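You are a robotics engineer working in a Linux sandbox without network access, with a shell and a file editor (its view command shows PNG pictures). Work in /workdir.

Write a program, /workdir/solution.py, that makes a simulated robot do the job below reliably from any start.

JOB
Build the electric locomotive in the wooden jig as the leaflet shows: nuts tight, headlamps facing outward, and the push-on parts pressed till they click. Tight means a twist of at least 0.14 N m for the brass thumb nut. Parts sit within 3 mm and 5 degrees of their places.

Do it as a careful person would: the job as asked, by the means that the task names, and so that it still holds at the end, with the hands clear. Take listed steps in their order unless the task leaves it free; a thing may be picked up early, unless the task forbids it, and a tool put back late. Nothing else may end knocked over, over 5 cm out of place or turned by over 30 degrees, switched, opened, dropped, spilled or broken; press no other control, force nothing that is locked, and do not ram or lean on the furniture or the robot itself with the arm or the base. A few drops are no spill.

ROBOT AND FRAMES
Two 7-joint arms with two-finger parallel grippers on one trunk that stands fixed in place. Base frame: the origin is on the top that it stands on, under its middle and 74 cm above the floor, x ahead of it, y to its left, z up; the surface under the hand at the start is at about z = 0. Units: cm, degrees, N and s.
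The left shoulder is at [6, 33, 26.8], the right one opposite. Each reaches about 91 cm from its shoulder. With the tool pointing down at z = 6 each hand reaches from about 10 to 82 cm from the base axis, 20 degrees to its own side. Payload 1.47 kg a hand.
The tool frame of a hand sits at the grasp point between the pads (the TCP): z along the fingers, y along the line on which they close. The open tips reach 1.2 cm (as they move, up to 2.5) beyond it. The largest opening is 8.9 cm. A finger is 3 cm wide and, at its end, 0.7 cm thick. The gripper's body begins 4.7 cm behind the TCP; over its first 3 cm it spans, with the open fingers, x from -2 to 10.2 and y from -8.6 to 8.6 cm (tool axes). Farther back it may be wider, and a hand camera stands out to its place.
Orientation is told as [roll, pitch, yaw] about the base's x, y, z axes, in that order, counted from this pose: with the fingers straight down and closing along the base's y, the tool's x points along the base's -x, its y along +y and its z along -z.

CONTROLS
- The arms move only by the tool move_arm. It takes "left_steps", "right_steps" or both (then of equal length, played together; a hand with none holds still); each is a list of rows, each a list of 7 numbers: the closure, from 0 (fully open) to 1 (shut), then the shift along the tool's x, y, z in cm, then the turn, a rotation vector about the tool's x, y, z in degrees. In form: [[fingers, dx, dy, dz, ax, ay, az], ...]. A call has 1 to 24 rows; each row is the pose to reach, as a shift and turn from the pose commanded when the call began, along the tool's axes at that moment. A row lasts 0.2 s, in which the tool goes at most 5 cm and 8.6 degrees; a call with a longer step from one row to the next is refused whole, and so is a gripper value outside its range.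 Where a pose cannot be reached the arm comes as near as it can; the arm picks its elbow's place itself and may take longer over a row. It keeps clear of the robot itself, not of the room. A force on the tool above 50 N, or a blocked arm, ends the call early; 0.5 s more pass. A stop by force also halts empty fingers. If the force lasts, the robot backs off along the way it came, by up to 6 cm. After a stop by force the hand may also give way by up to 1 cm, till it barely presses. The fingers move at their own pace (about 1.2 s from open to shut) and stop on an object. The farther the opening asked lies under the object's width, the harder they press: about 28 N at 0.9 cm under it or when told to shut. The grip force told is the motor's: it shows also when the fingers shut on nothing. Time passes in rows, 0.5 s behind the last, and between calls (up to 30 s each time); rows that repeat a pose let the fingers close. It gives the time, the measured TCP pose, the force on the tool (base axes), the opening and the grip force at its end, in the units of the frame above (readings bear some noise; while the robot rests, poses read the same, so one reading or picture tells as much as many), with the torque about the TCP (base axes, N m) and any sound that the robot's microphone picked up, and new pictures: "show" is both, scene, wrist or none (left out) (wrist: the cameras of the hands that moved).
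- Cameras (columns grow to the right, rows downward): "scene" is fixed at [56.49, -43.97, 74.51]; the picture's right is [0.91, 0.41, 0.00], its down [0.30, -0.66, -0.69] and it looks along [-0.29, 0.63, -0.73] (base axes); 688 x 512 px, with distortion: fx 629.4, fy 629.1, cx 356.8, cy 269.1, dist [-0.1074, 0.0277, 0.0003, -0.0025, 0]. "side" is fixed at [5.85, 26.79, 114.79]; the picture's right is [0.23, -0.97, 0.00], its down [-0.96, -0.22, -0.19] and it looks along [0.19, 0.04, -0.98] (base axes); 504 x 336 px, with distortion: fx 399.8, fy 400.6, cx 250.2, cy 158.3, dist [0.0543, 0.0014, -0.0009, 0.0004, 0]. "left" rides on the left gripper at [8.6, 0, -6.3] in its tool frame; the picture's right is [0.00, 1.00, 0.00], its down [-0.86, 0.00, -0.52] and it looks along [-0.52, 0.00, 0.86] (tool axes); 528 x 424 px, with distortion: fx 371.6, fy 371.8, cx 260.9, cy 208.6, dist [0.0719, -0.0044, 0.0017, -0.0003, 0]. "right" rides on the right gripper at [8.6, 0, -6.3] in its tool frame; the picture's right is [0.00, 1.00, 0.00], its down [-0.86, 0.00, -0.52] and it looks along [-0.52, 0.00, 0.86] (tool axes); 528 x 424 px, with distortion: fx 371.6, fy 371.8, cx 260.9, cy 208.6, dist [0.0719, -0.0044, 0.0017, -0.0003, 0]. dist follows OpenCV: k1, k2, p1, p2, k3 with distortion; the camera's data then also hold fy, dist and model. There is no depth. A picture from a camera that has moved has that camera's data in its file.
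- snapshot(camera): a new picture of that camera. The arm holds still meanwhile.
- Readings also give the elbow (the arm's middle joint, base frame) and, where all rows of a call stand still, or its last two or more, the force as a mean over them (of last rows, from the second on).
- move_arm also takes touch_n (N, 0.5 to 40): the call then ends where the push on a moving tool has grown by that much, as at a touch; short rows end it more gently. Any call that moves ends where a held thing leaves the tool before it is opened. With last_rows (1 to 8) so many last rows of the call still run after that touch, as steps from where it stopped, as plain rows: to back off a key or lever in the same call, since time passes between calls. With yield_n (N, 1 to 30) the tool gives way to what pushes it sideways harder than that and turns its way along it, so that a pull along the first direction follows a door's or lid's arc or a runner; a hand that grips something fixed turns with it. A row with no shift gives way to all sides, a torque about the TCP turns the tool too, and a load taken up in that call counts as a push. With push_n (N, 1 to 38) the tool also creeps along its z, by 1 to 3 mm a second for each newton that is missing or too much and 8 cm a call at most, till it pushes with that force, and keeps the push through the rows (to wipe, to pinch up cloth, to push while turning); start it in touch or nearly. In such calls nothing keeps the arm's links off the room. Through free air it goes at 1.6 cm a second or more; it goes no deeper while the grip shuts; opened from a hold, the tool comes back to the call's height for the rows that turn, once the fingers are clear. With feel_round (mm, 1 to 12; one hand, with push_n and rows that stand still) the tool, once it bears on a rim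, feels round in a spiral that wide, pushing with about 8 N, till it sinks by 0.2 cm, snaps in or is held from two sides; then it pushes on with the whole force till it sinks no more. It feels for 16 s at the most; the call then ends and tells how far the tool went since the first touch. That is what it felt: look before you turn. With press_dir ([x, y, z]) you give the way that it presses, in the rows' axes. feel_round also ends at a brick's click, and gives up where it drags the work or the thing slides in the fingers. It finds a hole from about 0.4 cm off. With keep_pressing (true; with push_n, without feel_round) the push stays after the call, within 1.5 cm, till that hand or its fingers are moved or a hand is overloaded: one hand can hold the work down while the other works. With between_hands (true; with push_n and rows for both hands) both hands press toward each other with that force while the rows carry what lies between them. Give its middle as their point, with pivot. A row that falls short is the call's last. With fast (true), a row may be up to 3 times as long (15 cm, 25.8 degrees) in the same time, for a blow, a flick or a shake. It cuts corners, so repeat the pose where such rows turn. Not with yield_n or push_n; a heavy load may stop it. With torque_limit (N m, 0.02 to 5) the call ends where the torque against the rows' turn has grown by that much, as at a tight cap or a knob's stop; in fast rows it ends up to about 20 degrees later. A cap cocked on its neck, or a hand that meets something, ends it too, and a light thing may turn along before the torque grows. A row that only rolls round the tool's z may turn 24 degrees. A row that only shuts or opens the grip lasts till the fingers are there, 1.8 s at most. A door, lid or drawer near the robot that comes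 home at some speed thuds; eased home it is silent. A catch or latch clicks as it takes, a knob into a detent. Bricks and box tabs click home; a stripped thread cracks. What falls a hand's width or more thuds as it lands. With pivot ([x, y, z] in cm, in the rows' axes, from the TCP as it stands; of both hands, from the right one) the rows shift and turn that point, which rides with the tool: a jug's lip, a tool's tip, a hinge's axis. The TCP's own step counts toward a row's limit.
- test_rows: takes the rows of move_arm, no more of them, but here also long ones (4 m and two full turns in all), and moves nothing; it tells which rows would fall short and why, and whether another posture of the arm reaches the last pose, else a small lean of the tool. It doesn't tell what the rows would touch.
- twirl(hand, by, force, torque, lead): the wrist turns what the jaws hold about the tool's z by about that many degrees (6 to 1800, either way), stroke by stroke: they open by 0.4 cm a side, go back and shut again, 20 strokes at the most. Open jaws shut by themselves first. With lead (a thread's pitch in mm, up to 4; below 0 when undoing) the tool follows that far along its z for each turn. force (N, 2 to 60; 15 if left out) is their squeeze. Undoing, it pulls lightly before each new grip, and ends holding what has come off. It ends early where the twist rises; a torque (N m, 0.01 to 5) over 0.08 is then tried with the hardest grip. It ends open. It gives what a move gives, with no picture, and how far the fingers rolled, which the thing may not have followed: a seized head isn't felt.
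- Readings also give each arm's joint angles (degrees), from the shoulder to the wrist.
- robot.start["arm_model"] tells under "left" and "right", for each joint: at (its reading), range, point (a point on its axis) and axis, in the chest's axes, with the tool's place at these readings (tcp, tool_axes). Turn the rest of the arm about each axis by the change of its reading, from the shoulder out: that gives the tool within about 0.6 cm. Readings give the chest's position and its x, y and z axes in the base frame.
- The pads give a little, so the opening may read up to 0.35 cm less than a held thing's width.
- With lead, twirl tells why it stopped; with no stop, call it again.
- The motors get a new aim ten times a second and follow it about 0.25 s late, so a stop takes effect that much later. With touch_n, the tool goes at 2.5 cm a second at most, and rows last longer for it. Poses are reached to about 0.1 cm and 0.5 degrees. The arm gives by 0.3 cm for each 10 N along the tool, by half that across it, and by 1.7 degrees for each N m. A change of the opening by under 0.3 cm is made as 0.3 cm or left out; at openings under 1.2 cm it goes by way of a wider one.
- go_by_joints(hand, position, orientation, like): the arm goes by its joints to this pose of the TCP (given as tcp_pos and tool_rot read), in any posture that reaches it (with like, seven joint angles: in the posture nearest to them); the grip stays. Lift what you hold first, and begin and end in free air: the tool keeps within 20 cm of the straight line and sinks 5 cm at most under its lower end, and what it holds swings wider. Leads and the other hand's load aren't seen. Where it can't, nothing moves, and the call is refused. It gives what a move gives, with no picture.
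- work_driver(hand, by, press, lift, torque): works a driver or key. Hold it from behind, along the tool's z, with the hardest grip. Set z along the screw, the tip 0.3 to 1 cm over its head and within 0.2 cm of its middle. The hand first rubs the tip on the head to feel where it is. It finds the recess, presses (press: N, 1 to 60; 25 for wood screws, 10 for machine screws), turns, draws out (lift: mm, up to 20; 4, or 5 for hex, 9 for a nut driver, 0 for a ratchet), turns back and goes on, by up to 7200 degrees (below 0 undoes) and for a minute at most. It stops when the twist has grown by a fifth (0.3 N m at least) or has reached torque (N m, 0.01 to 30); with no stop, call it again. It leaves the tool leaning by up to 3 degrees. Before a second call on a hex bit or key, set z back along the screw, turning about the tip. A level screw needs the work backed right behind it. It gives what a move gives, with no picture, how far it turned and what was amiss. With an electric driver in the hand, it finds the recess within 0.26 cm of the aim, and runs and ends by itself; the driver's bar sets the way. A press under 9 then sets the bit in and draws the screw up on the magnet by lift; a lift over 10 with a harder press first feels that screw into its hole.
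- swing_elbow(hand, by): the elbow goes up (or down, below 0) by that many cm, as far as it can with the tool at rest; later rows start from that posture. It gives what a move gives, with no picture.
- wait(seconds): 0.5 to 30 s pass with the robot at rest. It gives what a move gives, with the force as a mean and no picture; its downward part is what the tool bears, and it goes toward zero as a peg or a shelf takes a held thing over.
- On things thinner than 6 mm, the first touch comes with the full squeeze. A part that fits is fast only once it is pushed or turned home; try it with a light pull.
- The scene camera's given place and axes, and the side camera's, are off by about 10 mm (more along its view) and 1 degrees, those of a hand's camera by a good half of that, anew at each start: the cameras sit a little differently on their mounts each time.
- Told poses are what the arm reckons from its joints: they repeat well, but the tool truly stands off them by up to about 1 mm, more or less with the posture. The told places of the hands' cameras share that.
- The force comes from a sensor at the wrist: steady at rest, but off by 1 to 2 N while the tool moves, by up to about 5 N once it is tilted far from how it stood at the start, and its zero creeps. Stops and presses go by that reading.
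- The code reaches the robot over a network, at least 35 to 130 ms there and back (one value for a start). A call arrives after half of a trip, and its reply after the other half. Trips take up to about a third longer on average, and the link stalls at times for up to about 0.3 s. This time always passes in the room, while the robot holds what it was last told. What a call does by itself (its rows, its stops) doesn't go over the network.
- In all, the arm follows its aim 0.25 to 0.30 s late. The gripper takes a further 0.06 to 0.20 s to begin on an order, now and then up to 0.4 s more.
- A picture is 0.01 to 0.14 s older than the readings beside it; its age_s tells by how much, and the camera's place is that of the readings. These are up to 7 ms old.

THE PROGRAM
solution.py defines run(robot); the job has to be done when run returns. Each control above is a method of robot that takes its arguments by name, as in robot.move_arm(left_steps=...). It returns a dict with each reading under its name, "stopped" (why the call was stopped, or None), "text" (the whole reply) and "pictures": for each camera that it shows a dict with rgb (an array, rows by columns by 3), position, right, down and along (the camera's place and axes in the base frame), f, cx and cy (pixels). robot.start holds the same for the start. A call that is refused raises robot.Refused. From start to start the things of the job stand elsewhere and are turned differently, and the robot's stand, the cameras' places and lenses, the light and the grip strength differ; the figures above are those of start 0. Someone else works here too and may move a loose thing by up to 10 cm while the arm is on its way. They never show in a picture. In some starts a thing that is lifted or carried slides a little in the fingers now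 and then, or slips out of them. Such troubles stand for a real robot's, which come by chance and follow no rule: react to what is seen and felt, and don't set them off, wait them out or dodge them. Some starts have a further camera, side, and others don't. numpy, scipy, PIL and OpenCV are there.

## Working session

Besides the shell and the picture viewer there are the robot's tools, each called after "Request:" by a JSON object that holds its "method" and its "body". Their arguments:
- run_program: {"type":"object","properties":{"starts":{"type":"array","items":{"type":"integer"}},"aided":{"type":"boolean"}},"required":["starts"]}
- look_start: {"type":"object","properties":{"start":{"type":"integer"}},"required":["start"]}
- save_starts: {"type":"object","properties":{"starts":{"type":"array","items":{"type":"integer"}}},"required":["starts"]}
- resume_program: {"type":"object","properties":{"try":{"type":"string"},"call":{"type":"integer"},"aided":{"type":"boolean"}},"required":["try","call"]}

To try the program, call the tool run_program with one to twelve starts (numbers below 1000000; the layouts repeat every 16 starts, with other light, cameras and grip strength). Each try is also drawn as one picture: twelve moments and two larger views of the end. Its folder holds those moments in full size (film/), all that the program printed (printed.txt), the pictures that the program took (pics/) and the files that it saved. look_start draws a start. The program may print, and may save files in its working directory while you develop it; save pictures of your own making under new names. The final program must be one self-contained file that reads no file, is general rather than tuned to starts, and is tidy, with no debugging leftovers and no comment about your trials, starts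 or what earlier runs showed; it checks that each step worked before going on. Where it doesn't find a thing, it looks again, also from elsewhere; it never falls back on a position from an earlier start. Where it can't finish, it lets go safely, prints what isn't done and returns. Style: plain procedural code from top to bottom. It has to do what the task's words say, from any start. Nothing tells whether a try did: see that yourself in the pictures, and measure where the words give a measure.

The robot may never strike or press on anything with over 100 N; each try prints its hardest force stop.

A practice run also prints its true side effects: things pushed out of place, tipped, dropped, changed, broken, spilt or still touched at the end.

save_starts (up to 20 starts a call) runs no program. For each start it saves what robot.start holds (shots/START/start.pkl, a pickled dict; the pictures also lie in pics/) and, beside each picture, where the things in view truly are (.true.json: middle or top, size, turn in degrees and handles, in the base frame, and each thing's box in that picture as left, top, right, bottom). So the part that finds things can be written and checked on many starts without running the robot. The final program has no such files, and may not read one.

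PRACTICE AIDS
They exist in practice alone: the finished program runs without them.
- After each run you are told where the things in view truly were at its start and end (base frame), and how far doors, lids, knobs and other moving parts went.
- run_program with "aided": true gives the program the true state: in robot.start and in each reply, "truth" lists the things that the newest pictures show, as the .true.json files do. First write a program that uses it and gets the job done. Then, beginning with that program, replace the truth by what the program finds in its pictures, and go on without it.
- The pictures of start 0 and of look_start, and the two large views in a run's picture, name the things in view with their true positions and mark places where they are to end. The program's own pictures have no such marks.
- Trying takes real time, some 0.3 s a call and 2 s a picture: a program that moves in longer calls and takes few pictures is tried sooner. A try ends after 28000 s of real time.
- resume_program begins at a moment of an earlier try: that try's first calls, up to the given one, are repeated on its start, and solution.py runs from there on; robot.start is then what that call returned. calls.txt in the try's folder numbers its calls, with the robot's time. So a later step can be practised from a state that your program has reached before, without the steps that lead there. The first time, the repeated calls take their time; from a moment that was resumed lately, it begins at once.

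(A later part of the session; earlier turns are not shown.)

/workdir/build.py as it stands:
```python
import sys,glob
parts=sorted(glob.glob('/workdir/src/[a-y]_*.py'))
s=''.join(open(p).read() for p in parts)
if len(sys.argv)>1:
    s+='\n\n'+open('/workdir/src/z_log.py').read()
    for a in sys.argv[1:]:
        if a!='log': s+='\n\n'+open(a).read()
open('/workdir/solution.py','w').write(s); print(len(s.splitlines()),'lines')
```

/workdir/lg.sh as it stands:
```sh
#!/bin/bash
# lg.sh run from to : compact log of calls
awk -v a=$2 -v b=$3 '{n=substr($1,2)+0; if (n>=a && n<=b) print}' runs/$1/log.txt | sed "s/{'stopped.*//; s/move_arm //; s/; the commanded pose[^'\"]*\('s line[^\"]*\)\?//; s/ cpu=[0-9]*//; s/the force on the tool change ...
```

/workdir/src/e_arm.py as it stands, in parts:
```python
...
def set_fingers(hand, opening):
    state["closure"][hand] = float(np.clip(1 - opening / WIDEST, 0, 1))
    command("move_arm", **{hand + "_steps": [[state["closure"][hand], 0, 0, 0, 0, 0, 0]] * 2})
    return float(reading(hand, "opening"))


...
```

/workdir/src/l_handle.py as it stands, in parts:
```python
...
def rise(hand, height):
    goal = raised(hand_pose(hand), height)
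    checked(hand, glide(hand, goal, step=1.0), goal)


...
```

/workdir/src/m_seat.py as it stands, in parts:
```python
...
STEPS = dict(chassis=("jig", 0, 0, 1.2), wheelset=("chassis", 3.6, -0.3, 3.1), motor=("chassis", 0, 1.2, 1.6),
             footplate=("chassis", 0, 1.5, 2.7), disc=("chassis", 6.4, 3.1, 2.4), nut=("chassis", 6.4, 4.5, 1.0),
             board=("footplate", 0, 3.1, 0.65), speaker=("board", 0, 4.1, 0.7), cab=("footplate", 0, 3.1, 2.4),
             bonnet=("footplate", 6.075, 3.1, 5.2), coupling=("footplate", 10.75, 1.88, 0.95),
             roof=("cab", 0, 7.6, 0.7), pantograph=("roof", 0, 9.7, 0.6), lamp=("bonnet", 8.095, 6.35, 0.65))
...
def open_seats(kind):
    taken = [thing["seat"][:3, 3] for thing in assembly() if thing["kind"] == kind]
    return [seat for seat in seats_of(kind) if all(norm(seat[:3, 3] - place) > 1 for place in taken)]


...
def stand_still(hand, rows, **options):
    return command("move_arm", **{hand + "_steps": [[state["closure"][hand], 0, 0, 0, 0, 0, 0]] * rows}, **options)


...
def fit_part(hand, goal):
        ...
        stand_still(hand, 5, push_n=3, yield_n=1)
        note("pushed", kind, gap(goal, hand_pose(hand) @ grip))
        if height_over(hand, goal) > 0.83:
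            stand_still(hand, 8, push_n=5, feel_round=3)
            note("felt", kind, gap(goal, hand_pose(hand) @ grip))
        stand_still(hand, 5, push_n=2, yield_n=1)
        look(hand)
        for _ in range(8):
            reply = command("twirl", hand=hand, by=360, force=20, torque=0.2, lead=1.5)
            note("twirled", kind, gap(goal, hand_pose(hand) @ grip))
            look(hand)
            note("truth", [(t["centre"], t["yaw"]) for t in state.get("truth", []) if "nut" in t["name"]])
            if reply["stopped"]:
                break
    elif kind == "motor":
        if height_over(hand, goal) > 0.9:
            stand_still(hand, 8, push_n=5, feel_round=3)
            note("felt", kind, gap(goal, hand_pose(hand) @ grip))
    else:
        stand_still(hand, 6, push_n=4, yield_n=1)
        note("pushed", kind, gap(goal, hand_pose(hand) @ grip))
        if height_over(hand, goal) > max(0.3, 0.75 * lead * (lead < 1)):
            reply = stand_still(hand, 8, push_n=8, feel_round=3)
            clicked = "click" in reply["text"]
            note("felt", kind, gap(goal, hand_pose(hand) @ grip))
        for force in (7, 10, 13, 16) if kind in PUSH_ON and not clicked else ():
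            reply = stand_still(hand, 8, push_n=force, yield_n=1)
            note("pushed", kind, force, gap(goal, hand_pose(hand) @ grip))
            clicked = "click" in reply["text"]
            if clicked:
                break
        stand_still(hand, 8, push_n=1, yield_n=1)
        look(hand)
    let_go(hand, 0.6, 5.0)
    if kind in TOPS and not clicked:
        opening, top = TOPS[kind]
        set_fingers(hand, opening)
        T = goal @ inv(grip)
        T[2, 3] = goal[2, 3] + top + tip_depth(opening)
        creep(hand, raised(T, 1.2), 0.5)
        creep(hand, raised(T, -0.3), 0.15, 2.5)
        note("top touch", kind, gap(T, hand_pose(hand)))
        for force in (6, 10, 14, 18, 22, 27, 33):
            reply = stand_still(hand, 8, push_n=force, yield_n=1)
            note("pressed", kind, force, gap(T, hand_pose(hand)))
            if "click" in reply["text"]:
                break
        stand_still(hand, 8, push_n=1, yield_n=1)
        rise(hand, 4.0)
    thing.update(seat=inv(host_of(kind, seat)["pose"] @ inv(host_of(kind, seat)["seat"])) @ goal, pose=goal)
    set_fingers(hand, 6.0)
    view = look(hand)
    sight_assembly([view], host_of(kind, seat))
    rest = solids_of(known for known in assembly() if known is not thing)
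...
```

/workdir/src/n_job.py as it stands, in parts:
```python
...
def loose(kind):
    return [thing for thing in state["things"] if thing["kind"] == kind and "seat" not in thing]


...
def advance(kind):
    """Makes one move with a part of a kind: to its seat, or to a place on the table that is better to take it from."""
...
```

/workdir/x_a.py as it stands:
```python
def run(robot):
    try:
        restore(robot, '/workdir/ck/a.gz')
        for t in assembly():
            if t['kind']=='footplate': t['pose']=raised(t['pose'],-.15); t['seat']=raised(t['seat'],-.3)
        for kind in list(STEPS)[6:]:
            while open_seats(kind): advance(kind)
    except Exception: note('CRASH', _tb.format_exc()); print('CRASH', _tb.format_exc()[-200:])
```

```bash
cd /workdir && ls runs && W=420 ./lg.sh 017_start12 250 290; grep -il "click\|sound" runs/*/log.txt runs/*/calls.txt runs/*/printed.txt 2>/dev/null; tail -12 runs/017_start12/calls.txt | cut -c1-200
```

```text
002_start5
003_start5
004_start5
005_start0
005_start1
005_start4
005_start9
006_start5
007_start2
008_start5
009_start5
010_start0
010_start1
010_start2
010_start3
010_start4
010_start5
010_start6
010_start7
011_start10
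011_start11
011_start12
011_start13
011_start14
011_start15
011_start8
011_start9
012_start0
012_start12
013_start12
014_start12
015_start12
016_start12
017_start12
[251 t=388]   view 51 left F [-0.4, 0.2, 0.1]
[251 t=388] grip board 0.68 [-0.01 -0.02  0.   -0.18 -0.    0.06]
[251 t=388] assembly 0.42 [-0.14 -0.06  0.29  0.04 -0.02  0.67] [31.94 11.94  0.06]
[251 t=388] host footplate 0.26 [ 0.01 -0.02 -0.    0.   -0.    0.04]
[252 t=389]   > l (2, [1.0, 0.07, -2.86, 0.01, -0.13, -0.11, -0.61])  tcp [31.99, 11.99, 14.02] [0.2, -0.1, -179.3] F [-0.3, 0.2, 0.0] M [-0.02, -0.07, 0.01] w 2.6 27.1   
[253 t=392]   > l (9, [1.0, 0.02, 0.06, 4.11, 0.37, -0.21, -0.21]) {'touch_n': 3.0} tcp [32.01, 11.89, 9.87] [-0.5, -0.3, -178.8] F [-0.4, 0.0, 0.1] M [0.01, -0.07, 0.01] w 2.6 26.8   
[255 t=393]   view 52 left F [-0.4, 0.0, 0.2]
[255 t=393] grip board 0.66 [ 0.   -0.05 -0.    0.45 -0.    0.03]
[255 t=393] assembly 0.48 [-0.01 -0.12 -0.11 -0.04  0.07 -0.94] [32.07 11.92 -0.04]
[255 t=393] host footplate 0.55 [-0.    0.   -0.   -0.    0.    0.02]
[256 t=394]   > l (2, [1.0, 0.03, -0.02, 0.4, -0.29, 0.38, 1.24]) {'touch_n': 3.0} tcp [32.02, 11.88, 9.53] [0.1, -0.1, 179.9] F [-0.4, 0.1, -0.1] M [-0.02, -0.07, 0.01] w 2.6 27.2   
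[257 t=396]   > l (9, [1.0, 0.04, -0.03, 1.28, 0.0, 0.0, -0.0]) {'touch_n': 2.5} tcp [32.03, 11.88, 9.08] [0.1, -0.1, 179.9] F [-0.5, 0.2, 0.0] M [-0.03, -0.09, 0.01] w 2.6 27.5  ["stopped in row 5: TOUCH"] 
[257 t=396] touch board [-0.04  0.04  0.53  0.28  0.2  -0.06]
[259 t=397]   view 53 left F [-0.4, 0.1, 0.1]
[260 t=399]   > l (6, [1.0, 0.0, 0.0, 0.0, 0.0, 0.0, 0.0]) {'push_n': 4, 'yield_n': 1} tcp [32.11, 11.86, 8.67] [0.2, 0.0, 179.8] F [-1.9, -0.4, 4.5] M [-0.03, -0.03, 0.01] w 2.6 26.5   
[260 t=399] pushed board [-0.06 -0.05  0.12  0.18  0.31 -0.16]
[261 t=401]   > l (8, [1.0, 0.0, 0.0, 0.0, 0.0, 0.0, 0.0]) {'push_n': 7, 'yield_n': 1} tcp [32.1, 11.85, 8.67] [0.2, 0.1, 179.9] F [-0.8, 1.1, 6.5] M [0.01, -0.05, 0.02] w 2.6 27.1   
[261 t=401] pushed board 7 [-0.07 -0.04  0.12  0.08  0.31 -0.06]
[262 t=403]   > l (8, [1.0, 0.0, 0.0, 0.0, 0.0, 0.0, 0.0]) {'push_n': 10, 'yield_n': 1} tcp [32.09, 11.86, 8.66] [0.3, 0.2, 179.9] F [0.0, 0.8, 9.7] M [0.0, -0.05, 0.01] w 2.6 26.6   
[262 t=403] pushed board 10 [-0.07 -0.04  0.11 -0.02  0.41 -0.06]
[263 t=406]   > l (8, [1.0, 0.0, 0.0, 0.0, 0.0, 0.0, 0.0]) {'push_n': 13, 'yield_n': 1} tcp [32.09, 11.87, 8.65] [0.4, 0.3, 179.9] F [-1.5, 0.1, 13.7] M [-0.01, -0.06, 0.01] w 2.6 27.1   
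[263 t=406] pushed board 13 [-0.06 -0.04  0.1  -0.12  0.51 -0.06]
[264 t=408]   > l (8, [1.0, 0.0, 0.0, 0.0, 0.0, 0.0, 0.0]) {'push_n': 16, 'yield_n': 1} tcp [32.08, 11.87, 8.65] [0.5, 0.5, 179.9] F [0.3, -0.4, 14.7] M [-0.02, -0.06, 0.0] w 2.6 27.3   
[264 t=408] pushed board 16 [-0.07 -0.04  0.1  -0.32  0.61 -0.06]
[265 t=410]   > l (8, [1.0, 0.0, 0.0, 0.0, 0.0, 0.0, 0.0]) {'push_n': 1, 'yield_n': 1} tcp [31.97, 11.98, 8.66] [0.1, -0.1, 179.9] F [-0.1, 0.1, 1.0] M [-0.03, -0.09, 0.01] w 2.6 26.7   
[267 t=411]   view 54 left F [-0.1, 0.3, 0.5]
[268 t=412]   > l (2, [0.64, 0.0, 0.0, 0.0, 0.0, 0.0, 0.0])  tcp [31.96, 11.98, 8.66] [0.0, 0.4, 179.9] F [-0.3, 0.1, 0.2] M [-0.02, -0.06, 0.01] w 3.25 0.1   
[269 t=414]   > l (5, [0.64, 0.03, 0.0, -5.0, 0.0, 0.0, -0.0])  tcp [31.91, 12.04, 13.66] [0.0, 0.4, 179.9] F [-0.3, 0.3, -0.1] M [-0.05, -0.05, 0.0] w 3.25 0.1   
[270 t=415]   > l (2, [0.89, 0.0, 0.0, 0.0, 0.0, 0.0, 0.0])  tcp [31.91, 12.04, 13.66] [0.0, 0.4, 179.9] F [-0.3, 0.2, 0.0] M [-0.03, -0.06, 0.0] w 1.04 0.1   
[271 t=417]   > l (7, [0.89, 0.12, 0.13, 3.22, 0.0, -0.0, -0.0]) {'touch_n': 3.0} tcp [32.01, 11.9, 10.4] [0.0, 0.4, 179.9] F [-0.4, 0.0, 0.0] M [-0.01, -0.07, 0.02] w 1.04 0.0   
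[272 t=420]   > l (10, [0.89, 0.03, -0.01, 1.46, 0.0, -0.0, -0.0]) {'touch_n': 2.5} tcp [32.11, 11.87, 9.43] [0.0, 0.4, 179.9] F [-0.4, 0.4, 0.7] M [-0.04, -0.05, 0.01] w 1.04 0.0  ["stopped in row 9: TOUCH"] 
[272 t=420] top touch board [ 0.06  0.04 -0.19 -0.11  0.22  0.06]
[273 t=422]   > l (8, [0.89, 0.0, 0.0, 0.0, 0.0, 0.0, 0.0]) {'push_n': 6, 'yield_n': 1} tcp [32.16, 11.84, 9.41] [0.1, 0.6, 179.9] F [-0.4, 0.9, 5.9] M [-0.01, -0.02, 0.02] w 1.04 0.0   
[273 t=422] pressed board 6 [ 0.11  0.07 -0.17 -0.21  0.42  0.06]
[274 t=424]   > l (8, [0.89, 0.0, 0.0, 0.0, 0.0, 0.0, 0.0]) {'push_n': 10, 'yield_n': 1} tcp [32.17, 11.81, 9.36] [0.0, 0.3, 179.9] F [0.1, 0.6, 9.3] M [-0.01, -0.05, 0.02] w 1.04 0.1   
[274 t=424] pressed board 10 [ 0.12  0.1  -0.12 -0.11  0.12  0.06]
[275 t=426]   > l (8, [0.89, 0.0, 0.0, 0.0, 0.0, 0.0, 0.0]) {'push_n': 14, 'yield_n': 1} tcp [32.18, 11.82, 9.35] [0.1, 0.4, 179.9] F [-1.4, 0.0, 13.4] M [0.0, -0.04, 0.01] w 1.04 0.0   
[275 t=426] pressed board 14 [ 0.13  0.09 -0.11 -0.21  0.22  0.06]
[276 t=429]   > l (8, [0.89, 0.0, 0.0, 0.0, 0.0, 0.0, 0.0]) {'push_n': 18, 'yield_n': 1} tcp [32.16, 11.86, 9.26] [0.2, 0.3, 179.9] F [-1.2, 0.3, 17.1] M [0.01, -0.02, 0.01] w 1.04 0.1  ['heard: snap'] {'heard': 'snap'}
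[276 t=429] pressed board 18 [ 0.11  0.05 -0.02 -0.31  0.12  0.06]
[277 t=431]   > l (8, [0.89, 0.0, 0.0, 0.0, 0.0, 0.0, 0.0]) {'push_n': 22, 'yield_n': 1} tcp [32.15, 11.88, 9.24] [0.1, 0.4, -180.0] F [-0.5, 0.7, 22.3] M [0.0, 0.03, 0.0] w 0.59 5.4   
[277 t=431] pressed board 22 [ 0.1   0.03  0.   -0.21  0.22 -0.04]
[278 t=433]   > l (8, [0.89, 0.0, 0.0, 0.0, 0.0, 0.0, 0.0]) {'push_n': 27, 'yield_n': 1} tcp [32.17, 11.89, 9.23] [0.2, 0.2, -180.0] F [-0.9, -0.8, 27.1] M [-0.02, -0.03, 0.0] w 0.59 5.6   
[278 t=433] pressed board 27 [ 0.12  0.02  0.01 -0.31  0.02 -0.04]
[279 t=435]   > l (8, [0.89, 0.0, 0.0, 0.0, 0.0, 0.0, 0.0]) {'push_n': 33, 'yield_n': 1} tcp [32.15, 11.89, 9.22] [0.3, 0.4, -179.9] F [1.2, 0.8, 32.5] M [0.04, -0.01, -0.02] w 0.59 5.2   
[279 t=435] pressed board 33 [ 0.1   0.02  0.02 -0.4   0.22 -0.14]
[280 t=438]   > l (8, [0.89, 0.0, 0.0, 0.0, 0.0, 0.0, 0.0]) {'push_n': 1, 'yield_n': 1} tcp [31.98, 12.08, 9.29] [-0.1, 0.0, -179.9] F [1.7, -1.2, 1.7] M [-0.03, -0.14, 0.0] w 0.39 3.7   
[281 t=439]   > l (5, [0.89, 0.0, -0.01, -4.0, -0.0, 0.0, 0.0])  tcp [31.83, 12.19, 11.33] [-0.3, -0.2, -180.0] F [-0.5, 0.3, -0.1] M [-0.03, -0.07, 0.0] w 0.92 0.0  ['stopped in row 3: the held thing left the tool'] 
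[281 t=439] CRASH Traceback (most recent call last):
270 415.4 s move_arm
271 417.4 s move_arm
272 419.7 s move_arm
273 421.9 s move_arm
274 424.2 s move_arm
275 426.4 s move_arm
276 428.6 s move_arm
277 430.8 s move_arm
278 433.1 s move_arm
279 435.3 s move_arm
280 437.5 s move_arm
281 438.6 s move_arm
```

View /workdir/v/leaf1.png

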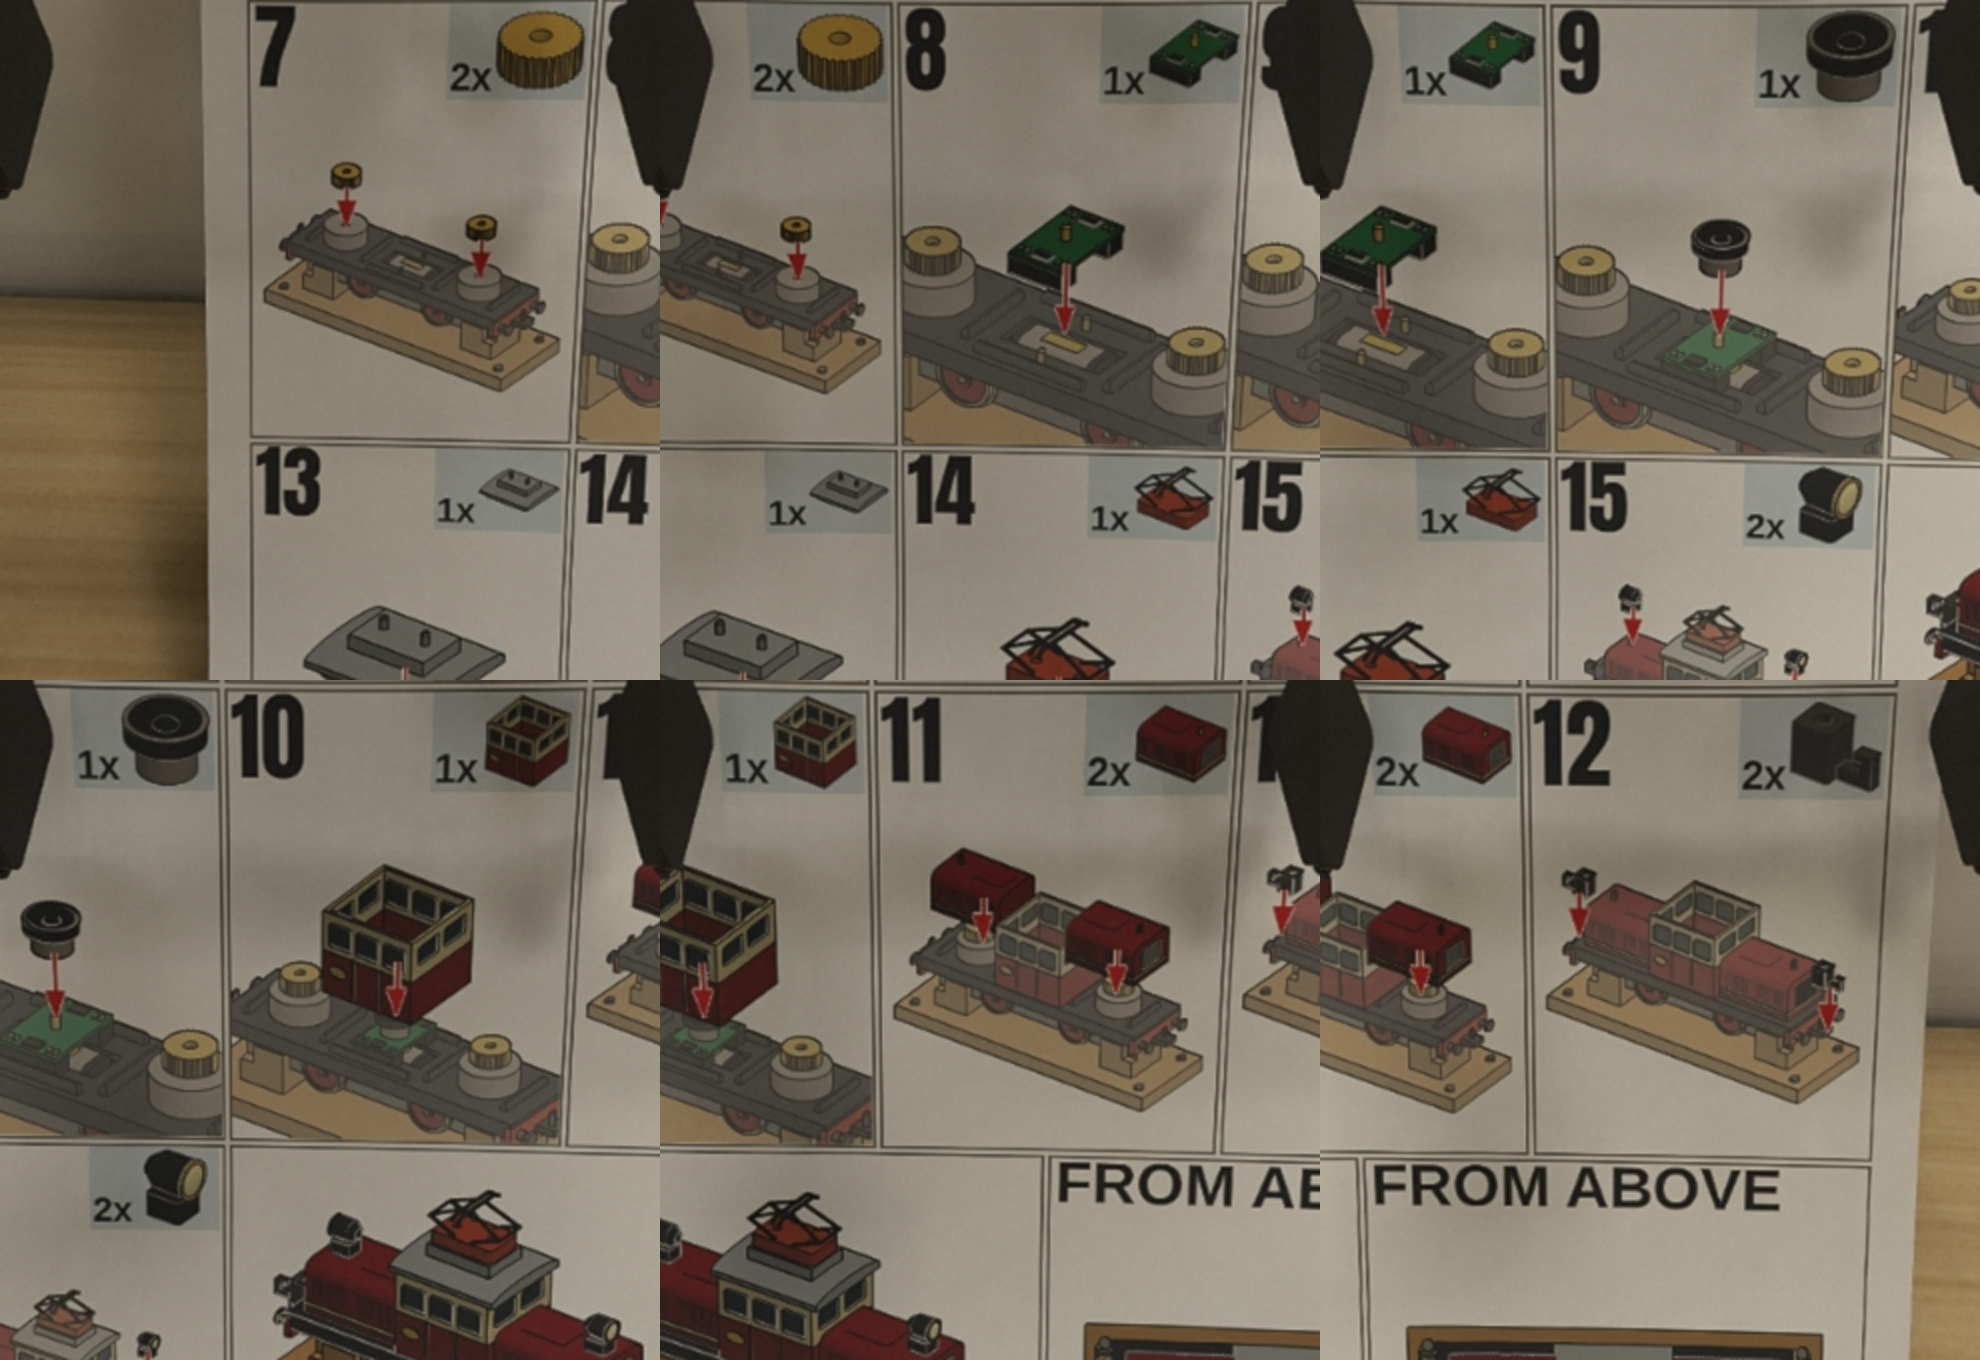

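```bash
cd /workdir && python - <<'E'
s=open('src/m_seat.py').read()
s=s.replace('clicked = "click" in reply["text"]','clicked = bool(reply.get("heard"))').replace('if "click" in reply["text"]:','if reply.get("heard"):')
s=s.replace('by=360, force=20, torque=0.2, lead=1.5','by=1800, force=20, torque=0.2, lead=0.9')
s=s.replace('for force in (7, 10, 13, 16) if','for force in (7, 10, 13, 16, 19) if')
s=s.replace('''        stand_still(hand, 8, push_n=1, yield_n=1)
        rise(hand, 4.0)''','''        stand_still(hand, 8, push_n=1, yield_n=1)
        set_fingers(hand, opening + 0.5 * bool(opening))
        rise(hand, 4.0)''')
open('src/m_seat.py','w').write(s)
s=open('x_a.py').read()
s=s.replace('''        for kind in list(STEPS)[6:]:
            while open_seats(kind): advance(kind)
''','''        for kind in list(STEPS)[4:]:
            for _ in range(8):
                if open_seats(kind) and loose(kind): advance(kind)
''')
open('x_a.py','w').write(s)
E
python build.py x_a.py
```

```text
1857 lines
```

Request:
{"method": "resume_program", "body": {"try": "015_start12", "call": 232, "aided": true}}

```text
start 12: the program ran to its end; ended at 2310 s after 1087 calls; force stops 0; side effects: none; picture: runs/018_start12/film.png
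truly, at the start (base frame, cm): cast chassis block middle [42.5, 14.0, 2.8], turned 131.0 degrees; red driving wheelset middle [17.7, 29.0, 1.4], turned -80.0 degrees; red driving wheelset middle [23.8, 25.0, 1.4], turned -80.0 degrees; twin-worm motor middle [42.9, 49.6, 1.0], turned 1.0 degrees; black footplate middle [40.2, -5.3, 1.1], turned -173.0 degrees; round ballast disc middle [59.4, 39.3, 0.7], turned 113.0 degrees; round ballast disc middle [11.6, 46.9, 0.7], turned -123.0 degrees; locomotive cab middle [45.6, -22.4, 2.6], turned -130.0 degrees; red bonnet middle [22.7, -6.7, 2.0], turned -148.0 degrees; red bonnet middle [34.5, -34.2, 2.0], turned 108.0 degrees; hook coupling middle [25.1, 12.4, 0.8], turned -44.0 degrees; hook coupling middle [46.2, 27.6, 0.8], turned 5.0 degrees; brass thumb nut middle [36.1, 24.8, 0.6], turned -168.0 degrees; brass thumb nut middle [24.2, 36.9, 0.6], turned -37.0 degrees; green decoder board middle [38.5, 32.2, 0.9], turned -110.0 degrees; small loudspeaker middle [21.0, 15.9, 0.7], turned -83.0 degrees
truly, at the end (base frame, cm): twin-worm motor middle [31.9, 12.0, 4.8], turned 90.0 degrees; black footplate middle [32.0, 12.0, 5.2], turned -90.0 degrees; round ballast disc middle [32.0, 18.4, 6.4], turned 159.0 degrees; round ballast disc middle [31.9, 5.6, 6.4], turned 44.0 degrees; locomotive cab middle [32.0, 12.0, 8.3], turned 90.0 degrees; red bonnet middle [32.4, -3.2, 3.1], turned 171.0 degrees; red bonnet middle [31.9, 18.1, 7.6], turned 90.0 degrees; hook coupling middle [30.8, 0.8, 5.1], turned -90.0 degrees; hook coupling middle [31.9, 23.3, 5.3], turned 90.0 degrees; brass thumb nut middle [32.0, 5.6, 7.6], turned 158.0 degrees; green decoder board middle [32.0, 12.0, 6.6], turned -91.0 degrees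; small loudspeaker middle [32.0, 12.0, 7.4], turned 3.0 degrees; grey cab roof middle [32.0, 12.0, 11.7], turned -90.0 degrees; roof pantograph middle [60.9, -14.6, 1.3], turned -79.0 degrees; black headlamp middle [41.9, 0.5, 0.7], turned 49.0 degrees; black headlamp middle [31.9, 20.0, 9.9], turned 92.0 degrees
```

```bash
cd /workdir; grep -v "  > \|  view\| grip \| host \|assembly\|relocate\|two views\| truth " runs/018_start12/log.txt | sed 's/ cpu=[0-9]*//' | cut -c1-150; grep -n heard runs/018_start12/log.txt | sed 's/.*\(\[[0-9]* t=[0-9]*\).*\({.push_n[^}]*}\).*\(heard.*\)/\1 \2 \3/' | cut -c1-200
```

```text
[232 t=362] PLAN disc left 9.9 False [11.66 47.    0.01] [24.88 59.88  0.  ]
[253 t=394] PLAN disc left 0.4 True [24.88 59.88  0.  ] [31.92  5.67  5.43]
[276 t=425] touch disc [ 0.02 -0.03  2.27 -0.27 -0.16  0.04]
[279 t=428] pushed disc [ 0.   -0.02  1.28 -0.27 -0.16  0.04]
[280 t=446] felt disc [-0.06  0.16 -0.14 -1.97  0.52  1.17]
[288 t=455] SEATED disc 0.91 [-0.05  0.02 -0.05 -0.31  0.33  0.03]
[288 t=455] PLAN disc left 9.9 False [59.53 39.42  0.01] [43.38 -0.62  0.  ]
[314 t=499] PLAN disc right 0.0 True [43.38 -0.62  0.  ] [31.98 18.31  5.76]
[339 t=533] touch disc [-0.01  0.    2.43  0.08 -0.33  0.03]
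[342 t=536] pushed disc [-0.01  0.02  2.43  0.08 -0.23  0.03]
[343 t=541] felt disc [0.15 0.03 0.02 0.08 0.17 0.03]
[351 t=550] SEATED disc 0.92 [-0.05  0.03  0.1   0.13 -0.   -0.03]
[351 t=550] PLAN nut right 1.3 True [36.16 24.91 -0.  ] [31.87 18.57  6.92]
[375 t=581] touch nut [-0.01  0.01  0.57  0.02 -0.15  0.06]
[378 t=584] pushed nut [-0.01  0.    0.57  0.02  0.05  0.06]
[382 t=652] twirled nut [-0.19 -0.01  0.42 -0.29 -0.93 49.46]
[385 t=716] twirled nut [-0.21 -0.03  0.28 -0.19 -0.56 38.86]
[388 t=741] twirled nut [  -0.03    0.16    0.24    0.67    0.89 -150.22]
[395 t=747] SEATED nut 0.84 [-0.04  0.01  0.08  0.44 -0.66 -0.18]
[395 t=747] PLAN nut right 10.1 False [24.31 37.    0.02] [18.62  1.88  0.  ]
[407 t=766] TROUBLE the nut is not in the hand as it should be
[422 t=788] searched []
[422 t=788] PLAN nut left 9.5 False [29.32 38.38  0.02] [24.88 59.88  0.  ]
[441 t=817] PLAN nut left 0.4 True [24.88 59.88  0.  ] [32.07  5.78  7.04]
[464 t=850] touch nut [-0.05  0.06  0.44 -0.02  0.09  0.11]
[467 t=852] pushed nut [-0.05  0.06  0.44 -0.12  0.09  0.01]
[471 t=918] twirled nut [ -0.15   0.1    0.2    0.49  -1.1  159.5 ]
[474 t=979] twirled nut [  0.01   0.03  -0.09  -0.27  -0.53 159.21]
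[477 t=1014] twirled nut [  0.04   0.09  -0.15  -0.03  -0.36 -37.69]
[484 t=1020] SEATED nut 0.75 [-0.03 -0.    0.03  0.04  0.25 -0.04]
[484 t=1020] PLAN board left 0.6 True [38.58 32.25  0.03] [32.09 11.95  5.97]
[507 t=1050] touch board [-0.02  0.06  0.45 -0.23 -0.38 -0.24]
[510 t=1053] pushed board [-0.02  0.03  0.44 -0.44 -0.18 -0.24]
[511 t=1055] pushed board 7 [-0.03  0.03  0.44 -0.44 -0.18 -0.24]
[512 t=1058] pushed board 10 [-0.04  0.03  0.44 -0.44 -0.08 -0.24]
[513 t=1060] pushed board 13 [-0.03  0.03  0.44 -0.44  0.02 -0.24]
[514 t=1062] pushed board 16 [-0.03  0.02  0.44 -0.54  0.12 -0.24]
[515 t=1064] pushed board 19 [-0.04  0.02  0.44 -0.54  0.12 -0.24]
[523 t=1077] top touch board [ 0.03 -0.01 -0.01  0.08  0.44  0.14]
[524 t=1079] pressed board 6 [ 0.07  0.02  0.02  0.28  0.24 -0.06]
[525 t=1081] pressed board 10 [ 0.06  0.02  0.03  0.18  0.44 -0.06]
[526 t=1083] pressed board 14 [ 0.07  0.03  0.05 -0.02  0.44 -0.06]
[527 t=1086] pressed board 18 [ 0.04 -0.    0.17 -0.02  0.44 -0.06]
[533 t=1094] SEATED board 0.81 [ 0.01  0.06 -0.08 -1.01 -0.77 -0.53]
[533 t=1094] PLAN speaker right 0.8 True [21.26 16.03  0.  ] [32.13 11.97  6.91]
[559 t=1130] touch speaker [-0.07  0.01  0.67  0.11  0.22 -0.  ]
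[562 t=1133] pushed speaker [-0.05 -0.    0.67  0.01  0.42 -0.  ]
[563 t=1146] felt speaker [ 0.12  0.06  0.04  0.31  0.71 -0.21]
[564 t=1148] pushed speaker 7 [ 0.1   0.05  0.02  0.11  0.81 -0.21]
[565 t=1150] pushed speaker 10 [ 0.09  0.06  0.01  0.11  0.91 -0.21]
[566 t=1152] pushed speaker 13 [ 0.08  0.06 -0.01  0.11  1.01 -0.11]
[567 t=1155] pushed speaker 16 [ 0.11  0.08 -0.08 -0.09  1.21 -0.21]
[575 t=1164] SEATED speaker 0.9 [-0.03  0.    0.1  -0.31 -1.53  0.14]
[575 t=1164] PLAN cab right 0.0 True [ 45.73 -22.33   0.  ] [32.07 12.19  5.8 ]
[597 t=1196] touch cab [ 0.   -0.01  0.44 -0.38  0.12  0.19]
[600 t=1199] pushed cab [-0.11  0.01 -0.08 -0.58  0.22  0.2 ]
[601 t=1201] pushed cab 7 [-0.13 -0.   -0.11 -0.48  0.42  0.19]
[602 t=1203] pushed cab 10 [-0.15  0.01 -0.12 -0.68  0.72  0.29]
[603 t=1205] pushed cab 13 [-0.16  0.05 -0.13 -0.98  0.72  0.29]
[604 t=1208] pushed cab 16 [-0.16  0.05 -0.13 -0.98  0.72  0.29]
[605 t=1210] pushed cab 19 [-0.16  0.05 -0.13 -0.88  0.72  0.29]
[613 t=1222] top touch cab [-0.06  0.1   0.08  0.08  0.28 -0.2 ]
[614 t=1224] pressed cab 6 [-0.06  0.15  0.16 -0.32  0.18 -0.19]
[615 t=1226] pressed cab 10 [-0.06  0.16  0.18 -0.42  0.38 -0.2 ]
[616 t=1229] pressed cab 14 [-0.07  0.46  0.42 -1.72  0.58 -0.09]
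[617 t=1232] pressed cab 18 [-0.07  1.03  0.99 -3.22  0.58 -0.28]
[618 t=1234] pressed cab 22 [ 0.02  1.8   2.73 -2.82  0.58 -0.09]
[619 t=1236] pressed cab 27 [0.03 1.87 2.99 1.69 0.48 0.09]
[620 t=1238] pressed cab 33 [0.02 1.6  3.45 8.39 0.2  0.19]
[626 t=1246] SEATED cab 0.43 [-0.11 -0.01  0.12 -1.03  2.75 -1.48]
[626 t=1246] PLAN bonnet right 1.2 True [ 34.59 -34.14   0.02] [31.81 18.19  5.8 ]
[652 t=1281] touch bonnet [-0.02  0.02  0.46 -0.13 -0.11 -0.26]
[655 t=1284] pushed bonnet [-0.01  0.02  0.43  0.07  0.29 -0.26]
[656 t=1295] felt bonnet [-0.08 -0.04 -0.06  0.27  0.89 -0.26]
[657 t=1297] pushed bonnet 7 [-0.09 -0.05 -0.08  0.17  0.39 -0.36]
[658 t=1299] pushed bonnet 10 [-0.09 -0.05 -0.08  0.17  0.39 -0.36]
[659 t=1302] pushed bonnet 13 [-0.09 -0.05 -0.08  0.17  0.39 -0.36]
[660 t=1304] pushed bonnet 16 [-0.09 -0.05 -0.08  0.17  0.39 -0.36]
[661 t=1306] pushed bonnet 19 [-0.1  -0.05 -0.09  0.17  0.39 -0.36]
[669 t=1318] top touch bonnet [ 0.04  0.01 -0.54  0.06  0.21  0.16]
[670 t=1320] pressed bonnet 6 [ 0.09  0.04 -0.49 -0.04  0.61  0.17]
[671 t=1322] pressed bonnet 10 [-0.16 -0.09  0.11  0.06  0.21  0.16]
[672 t=1324] pressed bonnet 14 [-0.12 -0.09  0.15 -0.04  0.01  0.16]
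[673 t=1326] pressed bonnet 18 [-0.11 -0.09  0.16 -0.33 -0.29  0.16]
[674 t=1329] pressed bonnet 22 [-0.11 -0.09  0.16 -0.33 -0.29  0.16]
[675 t=1331] pressed bonnet 27 [-0.09 -0.09  0.19 -0.13 -0.39  0.06]
[676 t=1333] pressed bonnet 33 [-0.1  -0.1   0.2  -0.33 -0.19  0.06]
[682 t=1341] SEATED bonnet 0.73 [ 0.1   0.03 -0.    0.71 -1.15  0.05]
[682 t=1341] PLAN bonnet left 0.0 True [22.76 -6.56 -0.01] [31.88  6.13  5.76]
[709 t=1375] touch bonnet [ 0.33  0.06  4.94  0.19  0.09 -0.  ]
[712 t=1378] pushed bonnet [0.38 0.08 4.91 0.19 0.09 0.1 ]
[713 t=1386] felt bonnet [ 1.04 -0.03  3.76  0.4  -1.41  0.31]
[714 t=1388] pushed bonnet 7 [ 1.18  0.    3.62  0.4  -1.61  0.31]
[715 t=1391] pushed bonnet 10 [ 1.23  0.02  3.56  0.3  -1.11  0.31]
[716 t=1393] pushed bonnet 13 [ 1.27  0.04  3.55  0.3  -1.11  0.31]
[717 t=1395] pushed bonnet 16 [ 1.29  0.03  3.54  0.4  -1.21  0.41]
[718 t=1397] pushed bonnet 19 [ 1.31  0.05  3.52  0.5  -1.31  0.31]
[726 t=1411] top touch bonnet [ 0.04  0.05  0.25  0.01 -0.21 -0.  ]
[727 t=1413] pressed bonnet 6 [-0.01  0.08  0.92 -0.09 -0.51 -0.  ]
[728 t=1415] pressed bonnet 10 [-0.01  0.08  0.92 -0.19 -0.61 -0.  ]
[729 t=1418] pressed bonnet 14 [-0.01  0.09  0.92  0.01 -0.81 -0.  ]
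[730 t=1420] pressed bonnet 18 [-0.    0.08  0.92 -0.19 -0.91 -0.01]
[731 t=1422] pressed bonnet 22 [ 0.01  0.08  0.93 -0.29 -1.11 -0.01]
[732 t=1424] pressed bonnet 27 [ 0.01  0.09  0.93 -0.09 -1.21 -0.01]
[733 t=1426] pressed bonnet 33 [ 0.01  0.08  0.93 -0.19 -1.21 -0.01]
[739 t=1434] SEATED bonnet 0.13 [-0.07 -0.1   0.73 -0.65 -2.59 -0.44]
[739 t=1434] PLAN coupling right 9.0 False [24.76 12.96 -0.  ] [19.88  0.48  0.  ]
[764 t=1471] PLAN coupling left 0.7 True [19.88  0.48  0.  ] [32.12  1.15  4.52]
[791 t=1506] touch coupling [ 0.17  0.05  1.72 -0.04 -0.12  0.05]
[794 t=1508] pushed coupling [ 0.24  0.07  1.72  0.06 -0.32  0.06]
[795 t=1526] felt coupling [ 0.33 -0.04  1.52  0.26 -0.62 -1.24]
[796 t=1528] pushed coupling 7 [ 0.33 -0.12  1.52  0.37 -0.52 -0.24]
[797 t=1530] pushed coupling 10 [ 0.4  -0.01  1.48  0.47 -0.71 -0.24]
[798 t=1532] pushed coupling 13 [ 0.47 -0.    1.47  0.17 -0.62 -0.24]
[799 t=1534] pushed coupling 16 [ 0.56 -0.04  1.45  0.27 -0.82 -0.24]
[800 t=1537] pushed coupling 19 [ 0.57 -0.04  1.44  0.37 -1.02 -0.24]
[808 t=1549] top touch coupling [ 0.09 -0.04 -0.33  0.16 -0.08 -0.25]
[809 t=1552] pressed coupling 6 [ 0.1  -0.06 -0.3  -0.04  0.52 -0.36]
[810 t=1554] pressed coupling 10 [ 0.11 -0.09 -0.29  0.06  0.72 -0.36]
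[811 t=1556] pressed coupling 14 [ 0.09 -0.12 -0.24 -0.14  1.92  0.04]
[812 t=1558] pressed coupling 18 [ 0.05 -0.13 -0.2  -0.14  3.32  0.03]
[813 t=1560] pressed coupling 22 [-0.05 -0.13 -0.15 -0.16  5.52  0.32]
[814 t=1563] pressed coupling 27 [-0.13 -0.14 -0.06 -0.16  7.52  0.31]
[815 t=1565] pressed coupling 33 [-0.15 -0.17 -0.05 -0.38  8.52  0.52]
[821 t=1573] SEATED coupling 0.21 [ 0.05 -0.08 -0.15 -0.54 -0.04 -0.16]
[821 t=1573] PLAN coupling left 3.7 True [45.76 27.62 -0.01] [32.25 22.6   4.8 ]
[845 t=1606] touch coupling [-0.06 -0.04  0.13  0.    0.2   0.03]
[848 t=1609] pushed coupling [-0.02 -0.01  0.13  0.    0.3   0.03]
[849 t=1611] pushed coupling 7 [-0.02 -0.02  0.13 -0.2   0.4   0.03]
[850 t=1613] pushed coupling 10 [-0.02 -0.03  0.13 -0.3   0.4   0.13]
[851 t=1616] pushed coupling 13 [-0.03 -0.04  0.13 -0.4   0.6   0.13]
[852 t=1618] pushed coupling 16 [-0.02 -0.04  0.14 -0.3   0.7   0.03]
[853 t=1620] pushed coupling 19 [-0.02 -0.06  0.13 -0.4   0.9   0.14]
[861 t=1632] top touch coupling [ 0.02 -0.02 -0.16 -0.4   0.1  -0.13]
[862 t=1634] pressed coupling 6 [ 0.03 -0.06 -0.18 -0.1   0.   -0.03]
[863 t=1636] pressed coupling 10 [ 0.03 -0.05 -0.17 -0.    0.3  -0.13]
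[864 t=1639] pressed coupling 14 [ 0.   -0.06 -0.17  0.2   0.9  -0.03]
[865 t=1641] pressed coupling 18 [-0.01 -0.06 -0.16  0.39  1.2   0.36]
[866 t=1643] pressed coupling 22 [-0.06 -0.09 -0.12  0.19  1.7   0.47]
[867 t=1645] pressed coupling 27 [-0.21 -0.08 -0.01  0.49  3.    0.46]
[868 t=1648] pressed coupling 33 [-0.46 -0.11  0.19  0.16  5.1   0.77]
[874 t=1656] SEATED coupling 0.87 [ 0.02 -0.01 -0.02 -0.38  0.36  0.37]
[874 t=1656] PLAN roof left 1.3 True [ 23.78 -26.21   0.02] [32.06 12.12 10.3 ]
[896 t=1688] touch roof [ 0.03  0.02  0.36  0.08 -0.05  0.25]
[899 t=1691] pushed roof [-0.05 -0.02  0.07  0.18 -0.05  0.25]
[900 t=1693] pushed roof 7 [-0.04 -0.04  0.06  0.18  0.15  0.25]
[901 t=1695] pushed roof 10 [-0.04 -0.04  0.07  0.38  0.05  0.15]
[902 t=1697] pushed roof 13 [-0.02 -0.03  0.05  0.28  0.15  0.15]
[903 t=1700] pushed roof 16 [-0.02 -0.04  0.05  0.38  0.15  0.15]
[904 t=1702] pushed roof 19 [-0.01 -0.03  0.04  0.48 -0.05  0.15]
[912 t=1714] top touch roof [-0.04 -0.01 -0.21 -0.38 -0.05 -0.15]
[913 t=1716] pressed roof 6 [-0.09  0.04 -0.19 -0.58 -0.05 -0.15]
[914 t=1719] pressed roof 10 [-0.11  0.06 -0.16 -0.38  0.45 -0.15]
[915 t=1721] pressed roof 14 [-0.11  0.06 -0.15 -0.38  0.35 -0.15]
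[916 t=1723] pressed roof 18 [-0.1   0.08 -0.15 -0.28  0.25 -0.15]
[917 t=1725] pressed roof 22 [-0.09  0.06 -0.07 -0.08  0.45 -0.15]
[923 t=1733] SEATED roof 0.71 [ 0.    0.   -0.    0.06  0.01 -0.07]
[923 t=1733] PLAN pantograph right 1.2 True [ 59.85 -15.13  -0.03] [32.15 11.99 12.4 ]
[937 t=1756] TROUBLE the pantograph is not in the hand as it should be
[951 t=1777] searched []
[951 t=1777] PLAN pantograph right 7.6 False [ 60.29 -14.95  -0.01] [43.88 -0.38  0.  ]
[963 t=1792] TROUBLE the pantograph is not in the hand as it should be
[977 t=1813] searched []
[977 t=1813] PLAN pantograph right 7.6 False [ 60.48 -14.73  -0.02] [43.88 -0.38  0.  ]
[989 t=1828] TROUBLE the pantograph is not in the hand as it should be
[1005 t=1852] searched []
[1005 t=1852] PLAN pantograph right 7.5 False [ 60.29 -14.87  -0.01] [43.88 -0.38  0.  ]
[1017 t=1868] TROUBLE the pantograph is not in the hand as it should be
[1031 t=1889] searched []
[1031 t=1889] PLAN pantograph right 7.6 False [ 61.01 -14.41  -0.01] [43.88 -0.38  0.  ]
[1043 t=1904] TROUBLE the pantograph is not in the hand as it should be
[1059 t=1927] searched []
[1059 t=1927] PLAN pantograph right 7.6 False [ 61.05 -14.36  -0.01] [43.88 -0.38  0.  ]
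[1071 t=1942] TROUBLE the pantograph is not in the hand as it should be
[1087 t=1968] searched []
[1087 t=1968] PLAN pantograph right 7.6 False [ 60.89 -14.48  -0.01] [43.88 -0.38  0.  ]
[1099 t=1983] TROUBLE the pantograph is not in the hand as it should be
[1115 t=2007] searched []
[1115 t=2007] PLAN pantograph right 7.6 False [ 60.9  -14.48  -0.01] [43.88 -0.38  0.  ]
[1127 t=2023] TROUBLE the pantograph is not in the hand as it should be
[1143 t=2048] searched []
[1143 t=2048] PLAN lamp left 10.8 False [ 28.53 -17.71   0.65] [ 28.38 -16.66   0.  ]
[1168 t=2089] PLAN lamp left 0.0 True [ 28.38 -16.66   0.  ] [32.14  3.87  9.09]
[1190 t=2116] touch lamp [-0.03  0.08 -0.35  0.04 -0.02  0.39]
[1193 t=2119] pushed lamp [-0.03  0.1  -1.04 -0.06  0.08  0.39]
[1194 t=2122] pushed lamp 7 [-0.04  0.1  -1.03  0.14 -0.02  0.39]
[1195 t=2124] pushed lamp 10 [-0.03  0.1  -1.03  0.15 -0.12  0.39]
[1196 t=2126] pushed lamp 13 [-0.03  0.1  -1.05 -0.16  0.27  0.39]
[1197 t=2128] pushed lamp 16 [-0.03  0.1  -1.05 -0.16  0.17  0.39]
[1198 t=2130] pushed lamp 19 [-0.03  0.11 -1.05 -0.06  0.08  0.39]
[1206 t=2142] top touch lamp [ 0.03 -0.02  0.29 -0.06  0.22  0.11]
[1207 t=2144] pressed lamp 6 [0.02 0.02 2.26 0.04 0.22 0.11]
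[1208 t=2147] pressed lamp 10 [ 0.04 -0.01  2.79  0.04 -0.28  0.12]
[1209 t=2149] pressed lamp 14 [ 0.07 -0.01  2.81  0.04 -0.98  0.12]
[1210 t=2151] pressed lamp 18 [ 0.12 -0.03  2.83 -0.26 -1.58 -0.18]
[1211 t=2153] pressed lamp 22 [ 0.17 -0.03  2.85 -0.16 -2.68 -0.17]
[1212 t=2156] pressed lamp 27 [ 0.18 -0.02  2.83 -0.07 -3.68 -0.37]
[1213 t=2158] pressed lamp 33 [ 0.24 -0.02  2.89 -0.09 -5.38 -0.56]
[1219 t=2165] SEATED lamp 0.2 [ 0.01  0.02 -0.11  0.17 -0.07  0.07]
[1219 t=2165] PLAN lamp right 15.3 False [ 50.24 -31.21   0.65] [ 52.12 -30.85   0.65]
[1240 t=2201] PLAN lamp left 9.2 False [ 52.12 -30.85   0.65] [ 51.16 -30.62   0.  ]
[1258 t=2226] REFUSED go_by_joints go_by_joints was refused: it found no way there; nothing moved
[1258 t=2226] REFUSAL FALLBACK
[1270 t=2242] PLAN lamp right 0.0 True [ 51.16 -30.62   0.  ] [31.96 20.11  8.98]
[1274 t=2248] REFUSED go_by_joints go_by_joints was refused: it found no way there; nothing moved
[1274 t=2248] REFUSAL FALLBACK
[1304 t=2287] touch lamp [-0.02 -0.01  0.7  -0.28 -0.08  0.2 ]
[1307 t=2290] pushed lamp [ 0.03 -0.05  0.71 -0.38 -0.28  0.2 ]
[1308 t=2294] felt lamp [-0.27 -0.01  0.12 -0.48 -0.28  0.2 ]
[1309 t=2296] pushed lamp 7 [-0.21 -0.04  0.09 -0.57 -0.59  0.2 ]
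[1310 t=2298] pushed lamp 10 [-0.22 -0.05  0.09 -0.77 -0.79  0.2 ]
[1311 t=2301] pushed lamp 13 [-0.23 -0.06 -0.01 -0.67 -0.89  0.2 ]
[1319 t=2310] SEATED lamp 0.86 [ 0.01  0.   -0.01 -0.13 -1.    0.61]
[527 t=1086 {'push_n': 18, 'yield_n': 1} heard': 'snap'}
[567 t=1155 {'push_n': 16, 'yield_n': 1} heard': 'snap'}
[917 t=1725 {'push_n': 22, 'yield_n': 1} heard': 'snap'}
[1311 t=2301 {'push_n': 13, 'yield_n': 1} heard': 'snap'}
```

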